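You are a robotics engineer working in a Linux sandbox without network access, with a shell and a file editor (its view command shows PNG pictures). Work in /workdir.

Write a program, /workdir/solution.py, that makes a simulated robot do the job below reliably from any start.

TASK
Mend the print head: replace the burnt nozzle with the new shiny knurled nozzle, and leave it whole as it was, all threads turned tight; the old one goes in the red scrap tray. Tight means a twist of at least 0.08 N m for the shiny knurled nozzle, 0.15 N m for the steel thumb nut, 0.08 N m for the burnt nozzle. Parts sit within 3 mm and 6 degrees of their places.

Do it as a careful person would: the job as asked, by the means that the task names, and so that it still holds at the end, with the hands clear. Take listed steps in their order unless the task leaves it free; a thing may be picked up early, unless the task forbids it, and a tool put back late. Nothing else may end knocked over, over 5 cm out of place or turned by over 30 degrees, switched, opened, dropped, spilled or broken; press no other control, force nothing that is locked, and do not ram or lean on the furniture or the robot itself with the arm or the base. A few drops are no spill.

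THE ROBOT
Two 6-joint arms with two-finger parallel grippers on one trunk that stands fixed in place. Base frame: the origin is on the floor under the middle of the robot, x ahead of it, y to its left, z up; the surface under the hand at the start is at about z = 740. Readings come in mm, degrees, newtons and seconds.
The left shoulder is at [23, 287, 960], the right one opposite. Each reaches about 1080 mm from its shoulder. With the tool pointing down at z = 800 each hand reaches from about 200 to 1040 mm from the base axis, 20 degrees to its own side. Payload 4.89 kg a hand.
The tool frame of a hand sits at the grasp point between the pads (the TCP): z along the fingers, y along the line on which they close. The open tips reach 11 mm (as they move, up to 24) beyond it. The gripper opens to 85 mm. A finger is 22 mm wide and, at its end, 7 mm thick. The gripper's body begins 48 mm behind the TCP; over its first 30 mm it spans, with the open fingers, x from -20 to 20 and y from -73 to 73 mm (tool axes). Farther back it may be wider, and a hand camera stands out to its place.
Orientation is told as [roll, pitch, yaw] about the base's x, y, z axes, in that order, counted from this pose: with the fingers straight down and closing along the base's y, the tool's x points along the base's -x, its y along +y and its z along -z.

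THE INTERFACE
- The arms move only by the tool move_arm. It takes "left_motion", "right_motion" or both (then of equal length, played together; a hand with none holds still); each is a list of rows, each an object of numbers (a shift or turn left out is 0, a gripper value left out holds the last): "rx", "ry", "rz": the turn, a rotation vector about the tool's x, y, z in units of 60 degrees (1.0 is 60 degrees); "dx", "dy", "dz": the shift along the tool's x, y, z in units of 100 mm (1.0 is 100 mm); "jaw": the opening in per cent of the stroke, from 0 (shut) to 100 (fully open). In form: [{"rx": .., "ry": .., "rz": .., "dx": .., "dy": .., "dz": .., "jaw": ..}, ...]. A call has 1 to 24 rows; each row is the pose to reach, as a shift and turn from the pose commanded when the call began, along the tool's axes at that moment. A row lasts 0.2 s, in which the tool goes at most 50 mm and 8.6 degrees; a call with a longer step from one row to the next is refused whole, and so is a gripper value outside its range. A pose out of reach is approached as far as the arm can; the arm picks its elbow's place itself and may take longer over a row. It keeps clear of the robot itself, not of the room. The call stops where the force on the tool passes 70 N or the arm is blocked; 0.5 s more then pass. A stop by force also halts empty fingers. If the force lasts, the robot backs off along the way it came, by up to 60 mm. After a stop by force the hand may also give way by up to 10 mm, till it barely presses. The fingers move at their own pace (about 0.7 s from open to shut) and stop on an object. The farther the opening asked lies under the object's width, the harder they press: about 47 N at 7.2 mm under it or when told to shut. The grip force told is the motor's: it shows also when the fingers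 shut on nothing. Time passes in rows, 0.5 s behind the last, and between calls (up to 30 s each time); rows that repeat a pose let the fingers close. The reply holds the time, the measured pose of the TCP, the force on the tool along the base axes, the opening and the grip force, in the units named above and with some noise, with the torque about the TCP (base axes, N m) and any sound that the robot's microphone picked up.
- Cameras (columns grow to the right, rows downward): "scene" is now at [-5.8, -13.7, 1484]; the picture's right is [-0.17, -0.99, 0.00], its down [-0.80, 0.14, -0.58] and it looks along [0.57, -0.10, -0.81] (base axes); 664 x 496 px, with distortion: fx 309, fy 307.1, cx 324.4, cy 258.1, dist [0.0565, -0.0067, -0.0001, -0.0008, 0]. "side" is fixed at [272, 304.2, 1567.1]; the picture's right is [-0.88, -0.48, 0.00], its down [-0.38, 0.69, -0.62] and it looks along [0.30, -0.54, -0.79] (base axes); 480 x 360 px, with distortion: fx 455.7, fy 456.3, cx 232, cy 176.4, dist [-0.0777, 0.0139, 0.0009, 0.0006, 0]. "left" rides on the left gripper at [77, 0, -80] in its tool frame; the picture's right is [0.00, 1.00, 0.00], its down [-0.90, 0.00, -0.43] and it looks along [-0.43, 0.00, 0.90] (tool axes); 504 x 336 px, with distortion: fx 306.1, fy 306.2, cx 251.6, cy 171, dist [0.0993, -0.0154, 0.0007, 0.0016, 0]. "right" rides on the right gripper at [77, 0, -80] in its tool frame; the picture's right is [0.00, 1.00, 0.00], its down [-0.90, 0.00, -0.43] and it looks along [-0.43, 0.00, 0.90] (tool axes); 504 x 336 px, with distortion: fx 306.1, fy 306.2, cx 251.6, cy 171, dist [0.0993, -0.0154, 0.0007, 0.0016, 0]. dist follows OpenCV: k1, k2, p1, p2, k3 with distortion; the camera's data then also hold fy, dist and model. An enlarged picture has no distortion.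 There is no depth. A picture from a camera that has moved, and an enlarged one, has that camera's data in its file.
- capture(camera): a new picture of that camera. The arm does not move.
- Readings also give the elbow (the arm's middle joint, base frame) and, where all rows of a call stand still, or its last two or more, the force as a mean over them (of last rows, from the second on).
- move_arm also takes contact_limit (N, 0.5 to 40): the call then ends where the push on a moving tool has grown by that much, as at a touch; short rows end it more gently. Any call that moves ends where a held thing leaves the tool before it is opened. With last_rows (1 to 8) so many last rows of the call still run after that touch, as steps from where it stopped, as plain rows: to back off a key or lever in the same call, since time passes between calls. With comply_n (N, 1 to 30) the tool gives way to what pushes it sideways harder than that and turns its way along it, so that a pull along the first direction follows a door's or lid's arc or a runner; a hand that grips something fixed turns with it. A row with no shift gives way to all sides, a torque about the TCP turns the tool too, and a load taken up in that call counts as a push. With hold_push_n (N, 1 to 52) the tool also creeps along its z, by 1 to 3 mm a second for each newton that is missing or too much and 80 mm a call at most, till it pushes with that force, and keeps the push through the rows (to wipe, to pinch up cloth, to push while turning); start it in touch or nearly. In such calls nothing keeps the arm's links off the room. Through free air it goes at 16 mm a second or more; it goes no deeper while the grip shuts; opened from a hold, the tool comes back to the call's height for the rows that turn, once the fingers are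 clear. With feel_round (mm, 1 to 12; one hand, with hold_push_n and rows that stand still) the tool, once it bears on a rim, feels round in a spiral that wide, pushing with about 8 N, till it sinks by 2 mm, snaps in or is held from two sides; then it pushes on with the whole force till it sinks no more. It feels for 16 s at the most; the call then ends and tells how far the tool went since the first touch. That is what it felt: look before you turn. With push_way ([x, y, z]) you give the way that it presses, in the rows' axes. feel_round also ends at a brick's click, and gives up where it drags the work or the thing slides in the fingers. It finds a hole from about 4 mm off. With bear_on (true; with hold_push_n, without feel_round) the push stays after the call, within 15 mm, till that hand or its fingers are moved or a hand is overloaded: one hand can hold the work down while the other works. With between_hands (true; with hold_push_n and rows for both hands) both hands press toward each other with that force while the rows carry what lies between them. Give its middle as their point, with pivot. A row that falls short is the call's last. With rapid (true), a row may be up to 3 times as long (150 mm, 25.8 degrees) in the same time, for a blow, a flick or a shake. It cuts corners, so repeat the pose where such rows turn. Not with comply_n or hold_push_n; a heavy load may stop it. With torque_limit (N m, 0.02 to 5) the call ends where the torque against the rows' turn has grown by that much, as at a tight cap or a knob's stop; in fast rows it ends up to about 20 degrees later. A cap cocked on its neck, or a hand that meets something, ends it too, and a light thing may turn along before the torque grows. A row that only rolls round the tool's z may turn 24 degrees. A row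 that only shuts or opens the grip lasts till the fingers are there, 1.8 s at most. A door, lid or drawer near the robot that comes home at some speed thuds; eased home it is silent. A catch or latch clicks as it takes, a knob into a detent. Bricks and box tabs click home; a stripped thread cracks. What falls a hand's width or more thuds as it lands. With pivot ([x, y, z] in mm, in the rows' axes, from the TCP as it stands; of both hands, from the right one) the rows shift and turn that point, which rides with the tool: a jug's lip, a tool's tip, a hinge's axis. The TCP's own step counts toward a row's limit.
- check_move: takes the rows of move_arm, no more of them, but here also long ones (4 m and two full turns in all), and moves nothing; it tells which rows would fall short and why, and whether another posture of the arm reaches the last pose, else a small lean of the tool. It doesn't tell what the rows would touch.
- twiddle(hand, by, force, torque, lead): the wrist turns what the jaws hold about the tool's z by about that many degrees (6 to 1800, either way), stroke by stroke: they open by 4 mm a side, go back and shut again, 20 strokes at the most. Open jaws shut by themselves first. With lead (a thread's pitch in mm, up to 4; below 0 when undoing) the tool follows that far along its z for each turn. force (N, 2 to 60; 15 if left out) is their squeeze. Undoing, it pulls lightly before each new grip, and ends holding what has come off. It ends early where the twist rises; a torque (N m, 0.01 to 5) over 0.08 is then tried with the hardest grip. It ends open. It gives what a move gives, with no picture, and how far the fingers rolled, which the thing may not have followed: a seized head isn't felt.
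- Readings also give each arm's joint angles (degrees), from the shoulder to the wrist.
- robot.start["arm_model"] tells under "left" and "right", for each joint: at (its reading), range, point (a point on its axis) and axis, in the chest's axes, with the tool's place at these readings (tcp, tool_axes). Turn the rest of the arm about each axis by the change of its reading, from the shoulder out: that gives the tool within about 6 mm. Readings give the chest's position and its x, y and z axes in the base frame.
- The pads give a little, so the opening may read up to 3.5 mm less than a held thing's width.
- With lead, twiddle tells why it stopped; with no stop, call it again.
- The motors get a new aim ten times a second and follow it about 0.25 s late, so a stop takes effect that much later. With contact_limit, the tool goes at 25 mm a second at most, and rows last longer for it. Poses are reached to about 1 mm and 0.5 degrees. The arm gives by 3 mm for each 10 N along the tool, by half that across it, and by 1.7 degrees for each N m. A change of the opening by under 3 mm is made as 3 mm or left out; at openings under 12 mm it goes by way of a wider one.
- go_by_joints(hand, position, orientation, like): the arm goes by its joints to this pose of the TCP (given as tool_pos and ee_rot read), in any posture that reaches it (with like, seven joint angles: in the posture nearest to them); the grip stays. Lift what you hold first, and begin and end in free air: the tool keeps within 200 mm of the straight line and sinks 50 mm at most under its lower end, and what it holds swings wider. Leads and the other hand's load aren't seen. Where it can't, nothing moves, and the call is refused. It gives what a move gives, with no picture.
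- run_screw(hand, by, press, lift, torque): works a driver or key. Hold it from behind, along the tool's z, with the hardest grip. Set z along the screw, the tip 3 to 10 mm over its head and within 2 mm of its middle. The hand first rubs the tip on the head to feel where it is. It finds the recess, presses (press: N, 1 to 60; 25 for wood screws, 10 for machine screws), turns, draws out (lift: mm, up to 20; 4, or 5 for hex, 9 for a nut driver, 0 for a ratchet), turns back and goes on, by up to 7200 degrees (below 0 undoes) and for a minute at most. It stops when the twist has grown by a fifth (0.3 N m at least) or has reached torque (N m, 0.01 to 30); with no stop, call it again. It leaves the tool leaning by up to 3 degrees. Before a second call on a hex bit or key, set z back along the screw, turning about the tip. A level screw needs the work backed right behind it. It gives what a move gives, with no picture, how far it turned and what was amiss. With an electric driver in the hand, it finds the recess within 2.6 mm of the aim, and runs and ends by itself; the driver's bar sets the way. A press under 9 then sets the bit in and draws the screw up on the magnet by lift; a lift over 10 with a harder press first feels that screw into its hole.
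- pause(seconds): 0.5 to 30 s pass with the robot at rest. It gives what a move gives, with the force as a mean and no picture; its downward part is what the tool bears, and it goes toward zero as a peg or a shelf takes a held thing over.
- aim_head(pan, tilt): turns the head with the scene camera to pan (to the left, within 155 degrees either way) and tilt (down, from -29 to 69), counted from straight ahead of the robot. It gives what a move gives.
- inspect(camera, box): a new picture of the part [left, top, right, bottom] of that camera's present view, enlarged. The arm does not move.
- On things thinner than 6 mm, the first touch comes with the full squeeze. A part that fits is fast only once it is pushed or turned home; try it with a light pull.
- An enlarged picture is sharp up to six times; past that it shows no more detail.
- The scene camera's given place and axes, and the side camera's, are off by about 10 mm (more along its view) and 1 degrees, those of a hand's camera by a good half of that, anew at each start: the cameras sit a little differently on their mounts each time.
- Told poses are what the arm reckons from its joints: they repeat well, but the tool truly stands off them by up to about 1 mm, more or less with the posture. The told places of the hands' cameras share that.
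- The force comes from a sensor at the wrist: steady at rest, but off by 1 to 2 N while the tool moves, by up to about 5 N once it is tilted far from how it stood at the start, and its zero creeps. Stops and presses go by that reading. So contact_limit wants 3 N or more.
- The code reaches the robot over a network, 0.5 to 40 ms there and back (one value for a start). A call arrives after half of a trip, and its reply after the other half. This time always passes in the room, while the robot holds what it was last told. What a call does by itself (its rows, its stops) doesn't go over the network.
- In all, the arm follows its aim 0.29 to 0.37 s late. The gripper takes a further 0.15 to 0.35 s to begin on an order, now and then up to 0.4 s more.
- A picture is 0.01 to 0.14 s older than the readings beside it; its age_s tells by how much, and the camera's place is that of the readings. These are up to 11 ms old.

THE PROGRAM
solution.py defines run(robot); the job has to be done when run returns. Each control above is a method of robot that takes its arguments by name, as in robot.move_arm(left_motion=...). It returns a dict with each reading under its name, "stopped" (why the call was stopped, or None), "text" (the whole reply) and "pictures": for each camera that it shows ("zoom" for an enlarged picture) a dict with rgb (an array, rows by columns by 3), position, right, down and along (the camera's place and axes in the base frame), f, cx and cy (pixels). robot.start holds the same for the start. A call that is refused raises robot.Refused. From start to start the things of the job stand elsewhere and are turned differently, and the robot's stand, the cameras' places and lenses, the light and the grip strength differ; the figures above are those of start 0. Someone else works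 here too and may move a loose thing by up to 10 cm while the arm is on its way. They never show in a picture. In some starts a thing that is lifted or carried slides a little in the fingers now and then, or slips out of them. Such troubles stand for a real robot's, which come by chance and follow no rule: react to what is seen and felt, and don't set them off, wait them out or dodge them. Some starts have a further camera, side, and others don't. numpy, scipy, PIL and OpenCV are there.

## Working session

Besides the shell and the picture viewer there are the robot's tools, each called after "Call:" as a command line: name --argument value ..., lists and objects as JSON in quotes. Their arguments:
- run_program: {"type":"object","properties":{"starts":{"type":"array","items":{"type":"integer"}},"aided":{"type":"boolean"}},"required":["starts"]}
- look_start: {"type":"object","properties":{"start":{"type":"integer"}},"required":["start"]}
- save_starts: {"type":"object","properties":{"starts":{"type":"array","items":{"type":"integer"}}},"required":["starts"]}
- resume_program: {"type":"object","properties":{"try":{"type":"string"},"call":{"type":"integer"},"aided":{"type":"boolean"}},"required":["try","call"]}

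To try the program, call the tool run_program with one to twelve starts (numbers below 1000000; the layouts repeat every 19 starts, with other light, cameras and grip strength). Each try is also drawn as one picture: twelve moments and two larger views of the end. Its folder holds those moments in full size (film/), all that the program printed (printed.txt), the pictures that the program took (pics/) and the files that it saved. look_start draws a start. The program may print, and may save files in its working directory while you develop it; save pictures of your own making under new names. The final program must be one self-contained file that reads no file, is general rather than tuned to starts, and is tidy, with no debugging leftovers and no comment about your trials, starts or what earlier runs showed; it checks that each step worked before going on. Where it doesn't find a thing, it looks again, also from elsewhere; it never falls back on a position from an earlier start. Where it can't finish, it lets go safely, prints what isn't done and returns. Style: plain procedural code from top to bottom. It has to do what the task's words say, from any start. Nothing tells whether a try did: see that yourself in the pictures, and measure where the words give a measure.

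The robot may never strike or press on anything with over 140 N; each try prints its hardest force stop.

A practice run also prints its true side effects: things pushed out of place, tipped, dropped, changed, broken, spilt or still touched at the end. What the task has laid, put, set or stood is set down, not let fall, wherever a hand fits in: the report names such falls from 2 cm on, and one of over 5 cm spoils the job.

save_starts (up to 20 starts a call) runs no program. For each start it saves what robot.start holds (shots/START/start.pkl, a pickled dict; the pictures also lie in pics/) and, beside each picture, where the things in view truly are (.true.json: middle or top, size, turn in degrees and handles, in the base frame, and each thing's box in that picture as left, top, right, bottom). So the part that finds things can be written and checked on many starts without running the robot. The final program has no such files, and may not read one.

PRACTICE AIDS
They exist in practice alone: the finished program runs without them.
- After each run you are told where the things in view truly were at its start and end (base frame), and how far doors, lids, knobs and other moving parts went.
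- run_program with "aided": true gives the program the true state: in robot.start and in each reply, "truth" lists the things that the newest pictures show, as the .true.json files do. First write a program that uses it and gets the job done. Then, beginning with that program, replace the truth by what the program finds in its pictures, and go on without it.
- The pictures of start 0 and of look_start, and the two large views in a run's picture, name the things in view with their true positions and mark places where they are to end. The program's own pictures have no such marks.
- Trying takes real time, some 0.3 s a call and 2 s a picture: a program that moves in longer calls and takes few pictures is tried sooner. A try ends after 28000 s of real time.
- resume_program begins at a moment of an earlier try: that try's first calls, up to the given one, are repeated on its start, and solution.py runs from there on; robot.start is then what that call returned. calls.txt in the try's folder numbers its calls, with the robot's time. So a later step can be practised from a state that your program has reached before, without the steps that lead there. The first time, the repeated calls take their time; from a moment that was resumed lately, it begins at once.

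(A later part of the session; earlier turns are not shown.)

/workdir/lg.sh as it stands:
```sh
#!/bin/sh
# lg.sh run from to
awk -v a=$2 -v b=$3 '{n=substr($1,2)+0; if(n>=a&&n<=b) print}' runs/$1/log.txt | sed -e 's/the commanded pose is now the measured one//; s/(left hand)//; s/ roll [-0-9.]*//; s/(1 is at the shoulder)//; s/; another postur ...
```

```bash
cd /workdir && ls runs | tail -12; ./lg.sh 023_start0 30 300 190
```

```text
017_start15
018_start3
019_start14
020_start0
020_start14
021_start0
022_start0
022_start14
023_start0
023_start14
023_start17
023_start2
[31 48] calibrate (array([0.9 , -1.53, 6.16, 0.93, 0.11, 0.32]), array([565.24, -36.91, 740. ]), np.float64(90.03))
[35 58] move_arm stopped in row 14 : touch F [-0.3, -0.1, 1.3] M 0.02 w 0.0 z 857.9
[35 58] calibrate (array([0.9 , -1.45, 5.97, 0.93, 0.11, 0.33]), array([565.24, -36.91, 740.2 ]), np.float64(90.04))
[44 73] survey [0.13 -0.3 5.18]
[44 73] >>> Done: find and measure the head.
[48 149] twiddle fingers rolled: -870.0 | strokes: 6 F [-0.4, -0.4, 0.5] M 0.01 w 32.3 z 854.4
[49 212] twiddle fingers rolled: -720.0 | strokes: 5 F [0.0, -0.4, 0.7] M 0.01 w 33.3 z 858.1
[50 273] twiddle fingers rolled: -720.0 | strokes: 5 | stopped: it has come off its thread and is still held F [-0.6, -0.2, 0.4] M 0.0 w 21.1 z 865.1
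[55 277] check_hold True [0.01 0.16 -25.61] pitch 0.5 yaw 0.1 w 21.1 gf 47 q[0.63 0.62] err [-0.94 -0.07 0.49] tt 1
[56 277] first_in_reach score 45.4 hand [-5.99 -134.29 34.68] angles [60. 0. -0.54] 
[60 285] move_arm stopped in row 9 : the held thing left the tool; F [-0.2, -0.6, 1.6] M 0.0 w 0.0 z 779.1
[60 285] >>> Could not take off the nut: stopped in row 9 : the held thing left the tool; .
[67 295] examine:nut [0. -54. 79.] -> [-0.24 -54.39 76.69] tilt 17.0 az -91 yaw 0.1 q[0.41 0.37] err [10.01 77.14 68.46] tt 0
[68 295] first_in_reach score -26.4 hand [0.17 -56.67 93.29] angles [-80. 0. 20.] [3.5 0. -16.39] pitch -3.3 yaw 80.9
[73 305] still_there:nut True q[0.46] err [10.29 77.19 68.46] tt 0
[76 310] >>> Could not take off the nut: the jaws shut to 31 mm, not on the nut.
[84 323] examine:nut [0. -54. 66.] -> [-0.34 -54.21 76.68] tilt 12.0 az -85 yaw -0.3 q[0.40 0.37] err [9.87 77.19 68.41] tt 0
[85 323] first_in_reach score -6.3 hand [-0.34 -54.21 99.07] angles [-80. 0. 0.] [-0. -0. -22.39] pitch 11.9 yaw 79.7
[90 333] still_there:nut True q[0.47] err [9.97 77.76 68.41] tt 0
[95 340] pick_up:nut [-0.22 -0. -22.22] pitch 11.9 yaw 79.7 w 21.8 q[] err [-74.64 23.15 103.94] tt 0
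[98 342] check_hold True [-0.22 0.08 -23.81] pitch -9.8 yaw 79.8 w 21.8 gf 47 q[0.45 0.52] err [-74.1 23.44 127.95] tt 0
[99 342] first_in_reach score 48.8 hand [13.92 -136.25 32.52] angles [270. 0. 9.75] 
[103 349] move_arm stopped in row 8 : touch F [-0.6, -0.9, 1.4] M 0.0 w 21.8 z 779.7
[103 349] release nut low 7.0 at [14.76 -77.76 -71.93]
[111 360] examine:nut [15. -132. 7.] -> [-12.95 -131.96 1.92] tilt 176.0 az 149 yaw -173.5 q[0.33] err [-1.62 -0.92 -3.38] tt 0
[111 360] >>> Done: take off the nut.
[115 370] >>> Could not take off the duct: the jaws shut to 30 mm, not on the duct.
[120 376] examine:duct [0. -23. 74.] -> None q[] 
[128 391] survey [0.13 -0.3 5.18]
[128 391] likely_places:duct ([[28.0, -110.0], [-60.0, 12.0], [-106.0, 36.0], [-144.0, -212.0], [-124.0, -112.0]], 'true', array([30., -112., 13.]))
[132 400] examine:duct [28. -110. 0.] -> [43.85 -94.4 14.29] tilt 7.8 az -56 yaw 53.0 q[0.54 0.34 0.19] err [0.39 -0.36 0. ] tt 11
[132 400] >>> Done: take off the duct.
[137 409] move_arm heard: pop F [0.0, -1.0, 0.5] M 0.02 w 25.8 z 883.8
[139 411] check_hold True [-0. -0. -19.57] pitch 0.0 yaw 0.0 w 25.8 gf 47 q[] err [-0.1 0.1 -0.03] tt 0
[140 411] first_in_reach score 44.2 hand [90. -8. 31.58] angles [330. 0. 0.] 
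[144 418] move_arm stopped in row 13 : touch F [0.1, -1.0, 1.0] M 0.01 w 25.8 z 771.7
[144 418] release sock low -0.1 at [90.86 -8.17 -78.07]
[152 435] examine:sock [91. -8. -0.] -> [90.69 -8.34 12.53] tilt 0.1 az -35 yaw 27.8 q[0.78 0.39] err [-0.07 -0.25 1.38] tt 0
[152 435] >>> Done: take off the sock.
[152 435] likely_places:scrap tray ([[-106.0, -6.0], [44.0, -234.0], [184.0, 78.0], [20.0, 196.0], [-252.0, -194.0]], 'true', array([-102., -7., 12.]))
[156 442] examine:scrap tray [-106. -6. 0.] -> [-102.46 -7.14 15.78] tilt 1.0 az 42 yaw 37.7 q[0.47] err [-0.23 -0.05 3.48] tt 0
[160 523] twiddle fingers rolled: -871.0 | strokes: 7 F [-0.5, -0.8, 0.5] M 0.03 w 22.4 z 857.2
[161 584] twiddle fingers rolled: -720.0 | strokes: 5 | stopped: it has come off its thread and is still held F [-0.2, -0.5, 0.2] M 0.01 w 15.0 z 864.6
[166 589] still_there:scrap tray True q[0.37] err [0.59 -0.86 3.48] tt 0
[167 589] check_hold True [-0. 0. -20.4] pitch 2.3 yaw -0.1 w 15.0 gf 47 q[0.72 0.73] err [0.1 -0.75 0.75] tt 1
[168 589] first_in_reach score 14.6 hand [-101.07 -8.52 48.69] angles [135. 0. -2.28] 
[172 596] move_arm stopped in row 14 : touch F [0.0, -0.7, 1.5] M 0.03 w 15.0 z 785.6
[172 596] release burnt nozzle low 4.5 at [-101.27 -7.81 -69.49]
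[179 608] examine:burnt nozzle [-101. -8. 4.] -> [-101.42 -8.12 24.8 ] tilt 0.7 az -156 yaw 9.6 q[0.32 0.64] err [0.87 -0. -0.25] tt 0
[179 608] >>> Done: put the burnt nozzle in the scrap tray.
[179 608] likely_places:new nozzle ([[4.0, -100.0], [38.0, -52.0], [-142.0, -202.0], [-80.0, -238.0], [-102.0, -100.0]], 'true', array([39., -51., 13.]))
[183 616] examine:new nozzle [4. -100. 0.] -> None q[0.18 0.19] 
[188 627] examine:new nozzle [38. -52. 0.] -> [41.98 -48.01 13.82] tilt 88.7 az 39 yaw -45.4 q[0.63 0.45] err [-0.06 0.39 0.92] tt 90
[189 627] first_in_reach score -15.9 hand [42.8 -47.87 33.63] angles [9.37 0. 20. ] [6. 0. -18.9] pitch 68.7 yaw -34.4
[194 638] still_there:new nozzle True q[0.50] err [0.53 0.45 0.92] tt 90
[197 643] >>> Could not screw in the new nozzle: the jaws shut to 18 mm, not on the new nozzle.
[206 661] examine:new nozzle [39. -51. 6.] -> [42.91 -47.62 14.22] tilt 91.0 az 34 yaw 174.6 q[0.62 0.41 0.30] err [0.61 0.11 0.49] tt 92
[207 661] first_in_reach score -4.3 hand [43.73 -47.57 34.03] angles [3.69 0. 20. ] [6. 0. -18.9] pitch 71.0 yaw 2.5
[212 671] still_there:new nozzle True q[0.48] err [1.13 0.22 0.49] tt 92
[215 676] >>> Could not screw in the new nozzle: the jaws shut to 18 mm, not on the new nozzle.
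[224 694] examine:new nozzle [40. -50. 7.] -> [50.35 -48.46 8.33] tilt 132.7 az 47 yaw -138.7 q[0.70 0.41] err [-0.53 0.35 -0.59] tt 133
[225 694] first_in_reach score -6.2 hand [56.33 -46.61 26.97] angles [17.15 0. 20. ] [0.5 0. -19.65] pitch 112.7 yaw 169.9
[230 705] still_there:new nozzle True q[0.58] err [0.11 0.34 -0.59] tt 133
[235 712] pick_up:new nozzle [0.51 0. -20.43] pitch 112.7 yaw 169.9 w 17.3 q[] err [0.29 2.23 -0.62] tt 133
[239 716] check_hold True [0.51 0. -20.43] pitch 131.8 yaw 177.4 w 17.3 gf 47 q[0.33 0.59] err [1.6 1.51 0.8 ] tt 115
[240 716] first_in_reach score 41.6 hand [77. 62.35 23.8 ] angles [330. 0. -37.] 
[244 726] move_arm stopped in row 11 : touch F [1.0, 1.7, 0.4] M -0.1 w 17.3 z 766.1
[244 726] release new nozzle low 2.0 at [88.01 55.55 -84.68]
[252 738] examine:new nozzle [84. 57. 2.] -> [88.39 54.74 7.65] tilt 89.0 az -16 yaw 17.1 q[0.54 0.29] err [0.56 0.03 -0.22] tt 90
[253 738] first_in_reach score 9.9 hand [83.84 56.08 25.3 ] angles [-16.46 0. 0. ] [4.75 0. -17.65] pitch 89.0 yaw 33.6
[258 748] still_there:new nozzle False q[0.07] err [-41.44 -38.97 -0.22] tt 90
[258 748] >>> Could not screw in the new nozzle: the new nozzle is no longer where it was.
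[263 754] examine:new nozzle [84. 56. 0.] -> None q[] 
[271 768] survey [0.13 -0.3 5.18]
[271 768] likely_places:new nozzle ([[126.0, 96.0], [-140.0, -202.0], [-166.0, 0.0], [-80.0, -240.0], [-104.0, -98.0]], 'true', array([126., 95., 8.]))
[275 774] examine:new nozzle [126. 96. 0.] -> [123.82 90.97 8.51] tilt 89.7 az -121 yaw 166.0 q[0.57 0.36] err [0.27 -0.3 0.69] tt 90
[276 774] first_in_reach score -13.1 hand [119.63 86.96 28.13] angles [-136.24 0. 35. ] [6.5 0. -19.4] pitch 54.7 yaw -1.7
[280 782] still_there:new nozzle True q[0.58] err [0.18 -0.52 0.69] tt 90
[285 790] pick_up:new nozzle [6.35 0. -19.59] pitch 54.7 yaw -1.7 w 15.0 q[] err [0.1 -0.02 2.47] tt 90
[289 795] check_hold True [6.35 0.06 -21.66] pitch 54.3 yaw -1.9 w 15.0 gf 47 q[0.53 0.56] err [0.6 -0.14 0.15] tt 55
[290 795] first_in_reach score 65.2 hand [-72.52 88.3 28.69] angles [210. 0. 35.74] 
[294 804] move_arm stopped in row 13 : touch F [-0.5, 1.6, 1.3] M -0.1 w 15.0 z 768.7
[294 804] release new nozzle low -0.2 at [-65.96 92.23 -87.27]
```

```bash
cd /workdir && cat ds2.py; cat vm.py
```

```text
import sys,time,glob,pickle,warnings
exec(''.join(open(f).read() for f in sorted(glob.glob('/workdir/p/[1-9]*.py'))))
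np.set_printoptions(precision=2,suppress=True,linewidth=170)
S.mount_error=np.zeros(6); S.table=740.
def load(run):
    D=pickle.load(open(f'runs/{run}/data.pkl','rb'))
    for s in D['shots']:
        s['pic']['rgb']=cv2.imdecode(s['pic'].pop('png'),1)
        for k in ('position','right','down','along'): s['pic'][k]=np.array(s['pic'][k],float)
    return D
RUNS=['016_start%d'%s for s in (0,3,13,14,15,16,17)]+['015_start%d'%s for s in (3,7,10)]
CAL=pickle.load(open('cal1.pkl','rb'))
TN={'steel thumb nut':NUT,'cooling duct':DUCT,'silicone sock':SOCK,'burnt nozzle':OLD,'shiny knurled nozzle':NEW}
def draw(picture,shape,pose,im=None,col=(0,255,0)):
    im=picture['rgb'].copy() if im is None else im
    p,n=outline(picture,shape,pose)
    for u in project(picture,pose[0]+p@pose[1].T): cv2.circle(im,tuple(int(x) for x in np.rint(u*16)),14,col,-1,cv2.LINE_AA,4)
    return im
def sheet(ims,cols,out='m.png',size=(504,336),labels=None):
    W,H=size; rows=(len(ims)+cols-1)//cols; M=np.zeros((rows*H,cols*W,3),np.uint8)
    for k,i in enumerate(ims):
        f=min(W/i.shape[1],H/i.shape[0]); i=cv2.resize(i,None,fx=f,fy=f,interpolation=cv2.INTER_AREA if f<1 else cv2.INTER_CUBIC)[:H,:W]
        M[k//cols*H:k//cols*H+i.shape[0],k%cols*W:k%cols*W+i.shape[1]]=i
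        if labels: cv2.putText(M,labels[k],(k%cols*W+3,k//cols*H+13),0,0.45,(255,0,255),1)
    cv2.imwrite(out,M[:,:,::-1])
from ds2 import *
warnings.simplefilter('ignore')
def getmap(m):
    S.bare=np.unpackbits(m['bare'])[:GRID.shape[0]**2].reshape(GRID.shape[:2])>0; S.colours=m['colours'].astype(np.float32); S.clutter=m['clutter'].astype(float); HEAD.pose=m['head']; S.table_tone=m['tone']
def pic():
    c=np.nanmedian(S.colours,0); g=np.exp(c[...,2]); rgb=(np.dstack([g*np.exp(c[...,0]),g,g*np.exp(c[...,1])])-12); rgb=np.nan_to_num(rgb).clip(0,255).astype(np.uint8)
    b=np.dstack([S.clutter.clip(0,120)*2,S.bare*150,coloured_like(NEW,S.colours).mean(0)*255]).astype(np.uint8)
    return [np.ascontiguousarray(i.transpose(1,0,2)[::-1,::-1]) for i in (rgb,b)]
if __name__=='__main__':
    ims=[]
    for run in sys.argv[1:]:
        D=load(run)
        for m in D['maps'][:1]: getmap(m); ims+=pic()
    n=len(ims); sheet(ims,min(n,4),size=(682,682) if n<=2 else (450,450))
```

```bash
cd /workdir && ./lg.sh 023_start0 300 600 170
```

```text
[303 822] examine:new nozzle [-62. 94. -0.] -> [-64.21 89.96 7.65] tilt 89.3 az -150 yaw -63.5 q[0.55 0.42] err [-0.3 0.2 -0.2] tt 90
[304 822] first_in_reach score 11.0 hand [-67.55 86.59 25.3 ] angles [45.28 0. 0. ] [4.75 0. -17.65] pitch -89.3 yaw -93.8
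[308 827] still_there:new nozzle True q[0.73] err [-0.21 0.12 -0.2 ] tt 90
[313 835] pick_up:new nozzle [4.68 0. -17.65] pitch -89.3 yaw -93.8 w 15.0 q[] err [0.13 -0.49 0.38] tt 90
[316 838] check_hold True [4.68 0. -17.65] pitch -92.2 yaw -77.4 w 15.0 gf 47 q[0.72 0.73] err [0.42 -0.27 0.52] tt 90
[320 843] check_hold True [4.68 0. -17.65] pitch -92.3 yaw -76.8 w 15.0 gf 47 q[0.67 0.68] err [-0.08 -0.23 0.54] tt 1
[322 847] move_arm stopped in row 11 : touch F [4.0, -3.7, -1.0] M -0.68 w 15.0 z 842.8
[322 847] release new nozzle low 78.1 at [0.01 0.3 4.13]
[330 925] twiddle fingers rolled: 1050.0 | strokes: 7 F [0.2, -0.4, 0.7] M 0.05 w 22.4 z 856.6
[331 971] twiddle fingers rolled: 380.0 | strokes: 5 | stopped: the twist at the wrist rose to the torque asked for F [0.0, -0.6, 0.5] M 0.04 w 22.4 z 855.4
[332 972] proof 0.04 22.4
[334 974] proof 0.18 15.0
[335 976] tighten:new nozzle 
[340 983] examine:new nozzle [-0. 0. 78.] -> [-0.01 -0.14 94.25] tilt 1.2 az -130 yaw 11.9 q[0.26 0.44] err [0.29 0.02 -0.8 ] tt 0
[340 983] >>> Done: screw in the new nozzle.
[345 994] examine:sock [91. -8. 0.] -> [90.55 -8.29 12.22] tilt 0.1 az 11 yaw 26.1 q[0.78 0.39] err [-0.21 -0.2 1.07] tt 0
[346 994] first_in_reach score 14.9 hand [90.55 -8.29 31.8 ] angles [-40. 0. 0.] [-0. -0. -19.57] pitch 0.1 yaw 66.1
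[351 1004] still_there:sock True q[0.81] err [0.02 -0.2 1.07] tt 0
[356 1012] pick_up:sock [0.51 -0. -19.48] pitch 0.1 yaw 66.1 w 16.0 q[] err [0.72 0.09 1.17] tt 0
[360 1017] check_hold True [0.51 -0. -19.48] pitch 0.1 yaw 66.1 w 16.0 gf 8 q[] err [0.25 0.57 0.47] tt 0
[362 1022] release sock low 79.2 at [0.29 -0.45 1.22]
[368 1034] move_arm heard: snap F [-6.5, 4.6, 28.5] M 0.06 w 10.5 z 867.1
[371 1039] move_arm stopped in row 2 : the held thing left the tool; F [-0.7, 0.1, 0.7] M 0.04 w 0.0 z 876.8
[371 1039] >>> Could not press on the sock: stopped in row 2 : the held thing left the tool; .
[379 1055] examine:sock [0. -0. 79.] -> [-0.22 -0.11 90.29] tilt 0.4 az -149 yaw 10.9 q[0.78 0.35] err [0.02 -0.02 0.14] tt 0
[385 1068] move_arm stopped in row 2 : the held thing left the tool; F [-0.4, 0.1, 0.7] M 0.03 w 7.1 z 877.2
[385 1068] >>> Could not press on the sock: stopped in row 2 : the held thing left the tool; .
[393 1081] examine:sock [-0. -0. 78.] -> [-0.03 -0.03 90.33] tilt 0.2 az 25 yaw 10.8 q[0.76 0.35] err [0.21 0.07 0.18] tt 0
[403 1099] examine:sock [-0. -0. 78.] -> [0.22 -0.07 89.93] tilt 0.2 az -75 yaw 31.0 q[0.76 0.36] err [0.46 0.02 -0.22] tt 0
[403 1099] >>> Done: press on the sock.
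[407 1108] examine:duct [30. -112. -1.] -> [43.69 -94.31 15.11] tilt 9.7 az -54 yaw 53.4 q[0.49 0.31 0.22] err [0.37 -0.36 0.68] tt 11
[408 1108] first_in_reach score -13.3 hand [40.34 -98.84 28.38] angles [-126.57 0. 35. ] [3. 0. -14.1] pitch -32.1 yaw -180.0
[412 1113] still_there:duct True q[0.58] err [0.06 -0.87 0.68] tt 11
[417 1122] pick_up:duct [2.81 -0. -14.38] pitch -32.1 yaw -180.0 w 41.5 q[] err [-0.76 -0.22 2.86] tt 9
[421 1126] check_hold True [2.81 0.1 -15.66] pitch -32.9 yaw -177.3 w 41.5 gf 47 q[0.42 0.43] err [-0.54 1.02 1.46] tt 34
[422 1126] first_in_reach score 68.8 hand [89.9 -54.16 27.99] angles [270. 0. 32.93] 
[423 1129] move_arm heard: thud | stopped in row 6 : the held thing left the tool; F [-0.2, -0.5, 0.4] M 0.05 w 7.5 z 899.6
[423 1129] >>> Could not put on the duct: stopped in row 6 : the held thing left the tool; .
[427 1133] examine:duct [30. -113. -0.] -> None q[] 
[435 1148] survey [0.13 -0.3 5.18]
[435 1148] likely_places:duct ([[-50.0, 14.0], [136.0, -166.0], [-108.0, 44.0], [-124.0, -110.0], [-158.0, -4.0]], 'true', array([120., -160., 10.]))
[437 1151] examine:duct [-50. 14. 0.] -> None q[] 
[441 1162] examine:duct [136. -166. 0.] -> [141.31 -168.92 10.78] tilt 1.7 az 30 yaw -23.6 q[0.50 0.33] err [0.74 0.25 0.87] tt 0
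[442 1162] first_in_reach score -28.7 hand [138.83 -167.84 24.8 ] angles [-23.6 0. -20. ] [-2.25 0. -14.1 ] pitch 21.0 yaw 0.0
[446 1169] still_there:duct True q[0.48] err [1.89 -0.24 0.87] tt 0
[448 1173] move_arm stopped in row 10 : touch F [0.4, 1.0, 0.9] M -0.01 w 54.4 z 769.2
[448 1173] >>> Could not put on the duct: the fingers did not pass around the duct.
[456 1186] examine:duct [122. -160. -1.] -> [141.18 -169.01 10.95] tilt 1.8 az 39 yaw -23.6 q[0.48 0.36] err [0.61 0.16 0.98] tt 0
[457 1186] first_in_reach score -34.4 hand [135.95 -166.73 24.78] angles [-23.61 0. -35. ] [-3.25 0. -14.6 ] pitch 35.8 yaw 0.0
[461 1192] still_there:duct True q[0.40] err [1.05 0.03 0.98] tt 0
[466 1201] pick_up:duct [-3.15 0. -14.45] pitch 35.8 yaw 0.0 w 40.1 q[] err [0.97 0.53 -0.3 ] tt 0
[470 1206] check_hold True [-3.15 0. -14.45] pitch 32.8 yaw 1.0 w 40.1 gf 46 q[0.42 0.43] err [0.59 0.1 -0.31] tt 35
[471 1206] first_in_reach score 59.7 hand [80.81 80. 24.91] angles [0. 0. -32.84] 
[475 1216] move_arm stopped in row 12 : touch F [-0.4, 2.0, 1.1] M -0.1 w 40.1 z 766.1
[475 1216] release duct low 0.9 at [86.27 80.06 -72.95]
[483 1231] examine:duct [64. 80. 1.] -> [85.67 79.93 11.71] tilt 2.3 az 118 yaw 0.0 q[0.51 0.38] err [0.23 0. 0.99] tt 0
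[484 1231] first_in_reach score 14.9 hand [85.67 79.93 28.81] angles [0.01 0. 0. ] [-0. -0. -17.1] pitch -1.1 yaw -0.0
[489 1240] still_there:duct True q[0.51] err [0.34 0.05 0.99] tt 0
[494 1248] pick_up:duct [0.12 -0. -17.29] pitch -1.1 yaw -0.0 w 40.1 q[] err [0.61 0.11 -0.07] tt 0
[499 1255] check_hold True [0.12 0. -17.29] pitch -1.4 yaw 0.7 w 40.1 gf 46 q[0.52 0.52] err [-0.22 -0.05 1.02] tt 0
[501 1262] move_arm stopped in row 21 : touch F [0.2, -1.1, 1.2] M 0.05 w 40.1 z 843.6
[501 1262] release duct low 75.1 at [0.5 0.31 1.12]
[508 1276] examine:duct [0. -22. 75.] -> [0.06 0.66 86. ] tilt 0.2 az -24 yaw 89.9 q[0.50 0.34] err [0.26 0.05 1.68] tt 0
[508 1276] >>> Done: put on the duct.
[513 1287] examine:nut [-13. -132. -5.] -> [-10.98 -130.69 9.71] tilt 3.2 az -89 yaw 14.3 q[0.55 0.32 0.24] err [0.26 0.49 1.41] tt 0
[514 1287] first_in_reach score 15.6 hand [-10.98 -130.69 32.1 ] angles [-60. 0. 0.] [-0. -0. -22.39] pitch 2.8 yaw 74.3
[518 1294] still_there:nut True q[0.53] err [0.5 0.25 1.41] tt 0
[523 1302] pick_up:nut [-0.16 0. -22.79] pitch 2.8 yaw 74.3 w 21.1 q[] err [-0.04 0.48 1.11] tt 0
[528 1307] check_hold True [-0.16 0. -22.79] pitch -0.2 yaw 74.4 w 21.1 gf 47 q[0.63 0.63] err [0.22 0.21 1.01] tt 0
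[530 1311] move_arm stopped in row 7 : touch F [0.0, -0.8, 1.1] M 0.06 w 21.1 z 857.8
[530 1311] release nut low 85.7 at [-0.18 0.18 6.81]
[537 1384] twiddle fingers rolled: 1050.0 | strokes: 7 F [-0.4, -0.6, 0.6] M 0.04 w 32.3 z 855.3
[538 1448] twiddle fingers rolled: 900.0 | strokes: 6 F [-0.1, -0.3, 0.6] M 0.04 w 32.3 z 853.9
[539 1482] twiddle fingers rolled: 200.0 | strokes: 4 | stopped: the twist at the wrist rose to the torque asked for F [-0.1, -0.9, 1.0] M 0.03 w 32.3 z 854.1
[542 1486] proof 0.35 21.1
[543 1487] tighten:nut 
[548 1495] examine:nut [-0. -54. 86.] -> [-0.19 -54.17 88.04] tilt 2.1 az 19 yaw 0.5 q[0.50 0.35 0.35] err [-0. -0.09 0.74] tt 0
[548 1495] >>> Done: screw on the nut.
[552 1503] examine:burnt nozzle [-101. -8. 4.] -> [-101.82 -8.03 25.39] tilt 0.9 az -161 yaw 9.6 q[0.33 0.64] err [0.48 0.08 0.34] tt 0
[556 1509] examine:scrap tray [-102. -8. 3.] -> [-102.43 -7.43 15.39] tilt 1.1 az 35 yaw 37.8 q[0.47] err [-0.2 -0.34 3.09] tt 0
[556 1509] >>> Done: see that the burnt nozzle lies in the scrap tray.
```

```bash
cd /workdir && ./lg.sh 023_start2 44 600 150 | grep -v -e twiddle -e '>>> Done' | head -90
```

```text
[44 73] survey [0.1 -0.22 5.4 ]
[55 275] check_hold True [0. -0. -22.39] pitch 1.8 yaw 0.2 w 22.1 gf 45 q[0.65 0.65] err [0.14 0.05 1.71] tt 1
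[56 275] first_in_reach score 46.7 hand [90.35 -26.61 31.4 ] angles [120. 0. -1.8] 
[60 282] move_arm stopped in row 12 : touch F [0.7, -0.2, 1.6] M 0.02 w 21.6 z 773.1
[60 282] release nut low 1.5 at [89.76 28.84 -77.48]
[68 297] examine:nut [90. -25. 2.] -> [90.09 -25.23 8.16] tilt 3.1 az 180 yaw 1.4 q[0.53 0.40 0.23] err [0.13 -0.02 -0.13] tt 0
[77 316] check_hold True [0. -0. -17.1] pitch -1.1 yaw -0.2 w 40.0 gf 44 q[0.59 0.59] err [-0.45 0.27 -0.19] tt 0
[78 316] first_in_reach score 52.2 hand [82. 82.34 28.1 ] angles [90. 0. 1.14] 
[82 324] move_arm stopped in row 13 : touch F [0.7, -0.3, 0.9] M 0.01 w 40.0 z 768.7
[82 324] release duct low 0.3 at [82.14 81.5 -73.6 ]
[90 340] examine:duct [82. 59. 0.] -> [82.28 81.67 11.11] tilt 0.9 az -47 yaw 89.7 q[0.59 0.41] err [0.09 0.19 0.56] tt 0
[96 354] move_arm heard: pop F [0.8, 0.0, -0.3] M 0.01 w 25.5 z 883.5
[98 356] check_hold True [-0. -0. -19.57] pitch 0.0 yaw 0.0 w 25.5 gf 45 q[] err [-0.01 0.06 0.18] tt 1
[99 356] first_in_reach score 42.4 hand [-10. -134. 31.58] angles [300. 0. 0.] 
[103 364] move_arm stopped in row 13 : touch F [1.2, -0.4, 1.2] M 0.03 w 25.5 z 771.7
[103 364] release sock low -0.1 at [-9.68 -133.99 -78.07]
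[110 374] examine:sock [-10. -134. -0.] -> [-9.65 -134.25 11.79] tilt 0.5 az 93 yaw 5.1 q[0.79 0.36] err [0.31 -0.03 0.64] tt 0
[110 374] likely_places:scrap tray ([[-116.0, 28.0], [50.0, -238.0], [206.0, 86.0], [54.0, 194.0], [-252.0, -202.0]], 'true', array([-117., 30., 12.])
[115 386] examine:scrap tray [-116. 28. 0.] -> [-117.26 30.2 11.65] tilt 3.3 az -6 yaw 86.5 q[0.36] err [-0.33 0.42 -0.65] tt 0
[125 536] still_there:scrap tray True q[0.51] err [-0.05 -0.5 -0.65] tt 0
[126 536] check_hold True [0. -0. -20.4] pitch 2.8 yaw 0.4 w 14.8 gf 45 q[0.71 0.64] err [-0. 0.11 0.05] tt 1
[127 536] first_in_reach score 12.1 hand [-116.48 28.41 44.55] angles [120. 0. -2.82] 
[131 542] move_arm stopped in row 12 : touch F [0.5, -0.3, 2.1] M 0.01 w 14.8 z 785.0
[131 542] release burnt nozzle low 3.9 at [-116.36 28.65 -70.08]
[139 557] examine:burnt nozzle [-116. 29. 4.] -> [-116.9 29.32 24.03] tilt 0.2 az 125 yaw 11.7 q[0.32 0.65] err [0.07 -0.47 -1.02] tt 0
[139 557] likely_places:new nozzle ([[90.0, -106.0], [-142.0, -202.0], [-170.0, 8.0], [-162.0, 78.0], [-80.0, -240.0]], 'true', array([92., -108., 7.]
[143 564] examine:new nozzle [90. -106. 0.] -> [90.63 -104.23 7.34] tilt 87.9 az 113 yaw -168.6 q[0.62 0.39] err [0.27 0.09 0.38] tt 90
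[144 564] first_in_reach score 13.5 hand [88.85 -100.09 24.74] angles [-66.69 0. 0. ] [4.5 0. -17.4] pitch -87.9 yaw -101.9
[148 569] still_there:new nozzle True q[0.73] err [0.63 -0.34 0.38] tt 90
[153 577] pick_up:new nozzle [4.75 -0. -17.46] pitch -87.9 yaw -101.9 w 14.8 q[] err [0.28 -0.11 -0.09] tt 90
[156 582] check_hold True [4.75 -0. -17.46] pitch -91.4 yaw -81.6 w 14.8 gf 45 q[0.68 0.73] err [0.32 -0.14 0.54] tt 90
[160 588] check_hold True [4.75 -0. -17.46] pitch -91.4 yaw -81.5 w 14.8 gf 45 q[0.70 0.70] err [-0.16 0.56 0.46] tt 0
[162 592] move_arm stopped in row 11 : touch F [2.3, -1.5, -2.5] M -0.39 w 14.8 z 843.2
[162 592] release new nozzle low 78.2 at [0.31 -0.19 4.18]
[172 716] proof 0.0 22.4
[174 718] proof 0.14 14.8
[175 720] tighten:new nozzle 
[181 734] examine:new nozzle [0. -0. 78.] -> [0.08 0.22 93.74] tilt 5.2 az -82 yaw -10.9 q[0.32 0.53] err [-0.02 0.82 -1.29] tt 0
[185 740] examine:sock [-10. -134. -0.] -> [-9.68 -134.04 12.18] tilt 0.4 az 95 yaw 19.6 q[0.79 0.35] err [0.28 0.18 1.03] tt 0
[186 740] first_in_reach score 14.8 hand [-9.68 -134.04 31.75] angles [-60. 0. 0.] [-0. -0. -19.57] pitch -0.4 yaw 79.6
[190 745] still_there:sock True q[0.82] err [0.19 0.34 1.03] tt 0
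[195 753] pick_up:sock [0.77 0. -19.82] pitch -0.4 yaw 79.6 w 17.6 q[] err [-0.49 0.04 0.93] tt 0
[199 758] check_hold True [0.77 0. -19.82] pitch -0.4 yaw 79.6 w 17.6 gf 5 q[] err [0.55 0.31 0.53] tt 0
[201 764] release sock low 79.3 at [0.01 -0.37 1.38]
[207 775] move_arm heard: snap F [-5.3, 3.3, 27.6] M 0.02 w 10.4 z 867.2
[214 786] examine:sock [0. -0. 79.] -> [0.12 -0.26 90.44] tilt 0.2 az 85 yaw 8.5 q[0.78] err [0.08 -0.04 0.29] tt 0
[219 800] examine:duct [82. 59. -1.] -> [82.1 81.8 11.04] tilt 0.8 az -51 yaw 89.7 q[0.60 0.42] err [-0.09 0.32 0.5 ] tt 0
[220 800] first_in_reach score 14.1 hand [82.1 81.8 28.14] angles [89.65 0. 0. ] [-0. -0. -17.1] pitch -0.6 yaw -0.0
[225 812] still_there:duct True q[0.53] err [0.19 0.33 0.5 ] tt 0
[230 820] pick_up:duct [0.22 0. -17.26] pitch -0.6 yaw -0.0 w 40.0 q[] err [0.43 -0.13 0.6 ] tt 0
[235 825] check_hold True [0.22 0. -17.26] pitch -1.7 yaw -0.2 w 40.0 gf 45 q[0.59 0.59] err [0.38 -0.38 -0.06] tt 0
[237 832] move_arm stopped in row 21 : touch F [0.4, -0.4, 1.7] M 0.01 w 40.0 z 843.3
[237 832] release duct low 74.8 at [-0.03 0.17 0.84]
[244 843] examine:duct [0. -23. 75.] -> [-0.06 -0.15 85.95] tilt 0.9 az -19 yaw 90.2 q[0.54 0.40 0.16] err [-0.02 0.36 1.54] tt 0
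[249 857] examine:nut [90. -25. -1.] -> [89.79 -25.26 7.76] tilt 2.3 az -156 yaw -1.4 q[0.53 0.39 0.29] err [-0.19 -0.02 -0.54] tt 0
[250 857] first_in_reach score 14.5 hand [89.79 -25.26 30.15] angles [-60. 0. 0.] [-0. -0. -22.39] pitch -0.2 yaw 58.6
[254 863] still_there:nut True q[0.57] err [0.54 -0.61 -0.54] tt 0
[259 871] pick_up:nut [-0.16 -0. -22.24] pitch -0.2 yaw 58.6 w 21.6 q[] err [0.51 -0.19 -1.34] tt 0
[264 876] check_hold True [-0.16 0. -22.24] pitch -0.2 yaw 58.6 w 21.6 gf 45 q[0.61 0.61] err [0.55 -0.16 -1.04] tt 0
[266 880] move_arm stopped in row 8 : touch F [0.3, -0.1, 1.1] M 0.03 w 21.6 z 855.4
[266 880] release nut low 83.8 at [0.54 -0.22 4.96]
[278 1053] proof 0.33 21.3
[279 1054] tighten:nut 
[284 1062] examine:nut [1. -54. 84.] -> [0.05 -54.4 88.11] tilt 3.0 az 87 yaw 1.3 q[0.54 0.36 0.25] err [0. -0.26 0.81] tt 0
[289 1073] examine:burnt nozzle [-117. 29. 4.] -> [-116.67 29.35 23.96] tilt 0.4 az 78 yaw 11.7 q[0.34 0.67] err [0.28 -0.47 -1.09] tt 0
[294 1084] examine:scrap tray [-117. 29. -2.] -> [-116.27 30.55 11.06] tilt 3.2 az -58 yaw 86.8 q[0.34] err [0.67 0.79 -1.24] tt 0
```

```bash
cd /workdir && grep -n -B7 -A3 "does not go onto" runs/023_start14/log.txt | cut -c1-220; grep -h -E "release cooling duct low 7|does not go" runs/02[0-3]*/log.txt | cut -c1-120
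```

```text
123-[408 1106] >>> Could not put on the cooling duct: the fingers did not pass around the cooling duct.
124-[416 1120] examine:cooling duct [65. 62. -0.] -> [78.2  81.12 11.43] tilt 2.0 az 92 yaw 105.2 q[0.38 0.33] err [-13.22  -9.3    1.7 ] truetilt 0
125-[417 1120] first_in_reach score 12.8 hand [78.2  81.12 28.53] angles [105.22   0.     0.  ] [ -0.   -0.  -17.1] pitch 1.9 roll -0.5 yaw -0.0
126-[422 1131] still_there:cooling duct True q[0.37] err [-13.33  -9.15   1.7 ] truetilt 0
127-[427 1139] pick_up:cooling duct [ -0.12   0.   -17.17] pitch 1.9 roll -0.5 yaw -0.0 w 39.5 q[] err [-3.31 13.84  1.62] truetilt 0
128-[432 1144] check_hold True [ -0.12  -0.1  -19.09] pitch -1.5 roll 0.5 yaw 0.1 w 39.5 gf 48 q[0.38 0.38] err [-3.08 13.85 -2.  ] truetilt 0
129-[434 1149]     move_arm stopped in row 14 (left hand): touch F [-1.7, 1.0, -0.3] M 0.0 w 39.5 z 858.5
130:[434 1149] >>> Could not put on the cooling duct: the cooling duct does not go onto its seat.
131-[437 1151] check_hold True [ -0.12  -0.1  -19.09] pitch -1.9 roll 0.1 yaw 1.1 w 39.5 gf 49 q[0.38 0.39] err [-3.24 13.55 -2.27] truetilt 0
132-[438 1151] first_in_reach score 47.7 hand [79.9  68.74 30.11] angles [90.    0.    1.87] 
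133-[442 1159]     move_arm stopped in row 13 (left hand): touch F [-1.1, 0.5, 1.0] M -0.01 w 39.5 z 769.2
134-[442 1159] release cooling duct low -0.9 at [ 79.85  67.66 -74.88]
135-[452 1178] examine:cooling duct [80. 45. -1.] -> [79.02 66.09 11.11] tilt 1.0 az -28 yaw 128.8 q[0.57 0.44] err [-0.15 -0.11  0.26] truetilt 0
136-[453 1178] first_in_reach score 10.5 hand [79.02 66.09 28.21] angles [128.8   0.    0. ] [ -0.   -0.  -17.1] pitch -0.9 roll -0.4 yaw -0.0
137-[458 1190] still_there:cooling duct True q[0.60] err [0.3  0.31 0.26] truetilt 0
138-[463 1198] pick_up:cooling duct [ -0.07   0.   -17.09] pitch -0.9 roll -0.4 yaw -0.0 w 39.9 q[] err [ 0.51 -0.06 -0.66] truetilt 0
139-[468 1204] check_hold True [ -0.07   0.   -17.09] pitch -1.5 roll 0.1 yaw -0.3 w 39.9 gf 49 q[0.59 0.59] err [ 0.91 -0.49 -0.47] truetilt 0
140-[470 1210]     move_arm stopped in row 17 (left hand): touch F [-0.2, -0.1, -0.2] M 0.0 w 39.9 z 850.0
141:[470 1210] >>> Could not put on the cooling duct: the cooling duct does not go onto its seat.
142-[473 1212] check_hold True [ -0.07   0.   -17.09] pitch 3.4 roll 0.2 yaw -0.4 w 39.9 gf 48 q[0.58 0.58] err [-0.01  0.27 -0.58] truetilt 5
143-[474 1212] first_in_reach score 49.1 hand [75.07 80.   28.15] angles [ 0.    0.   -3.35] 
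144-[478 1222]     move_arm stopped in row 12 (left hand): touch F [-1.0, 0.4, 1.1] M 0.01 w 39.9 z 768.5
[501 1262] release cooling duct low 75.1 at [0.5  0.31 1.12]
[434 1149] >>> Could not put on the cooling duct: the cooling duct does not go onto its seat.
[470 1210] >>> Could not put on the cooling duct: the cooling duct does not go onto its seat.
[505 1269] release cooling duct low 75.3 at [-0.07  0.01  1.36]
[235 834] release cooling duct low 74.4 at [0.3  0.32 0.67]
[237 832] release cooling duct low 74.8 at [-0.03  0.17  0.84]
```

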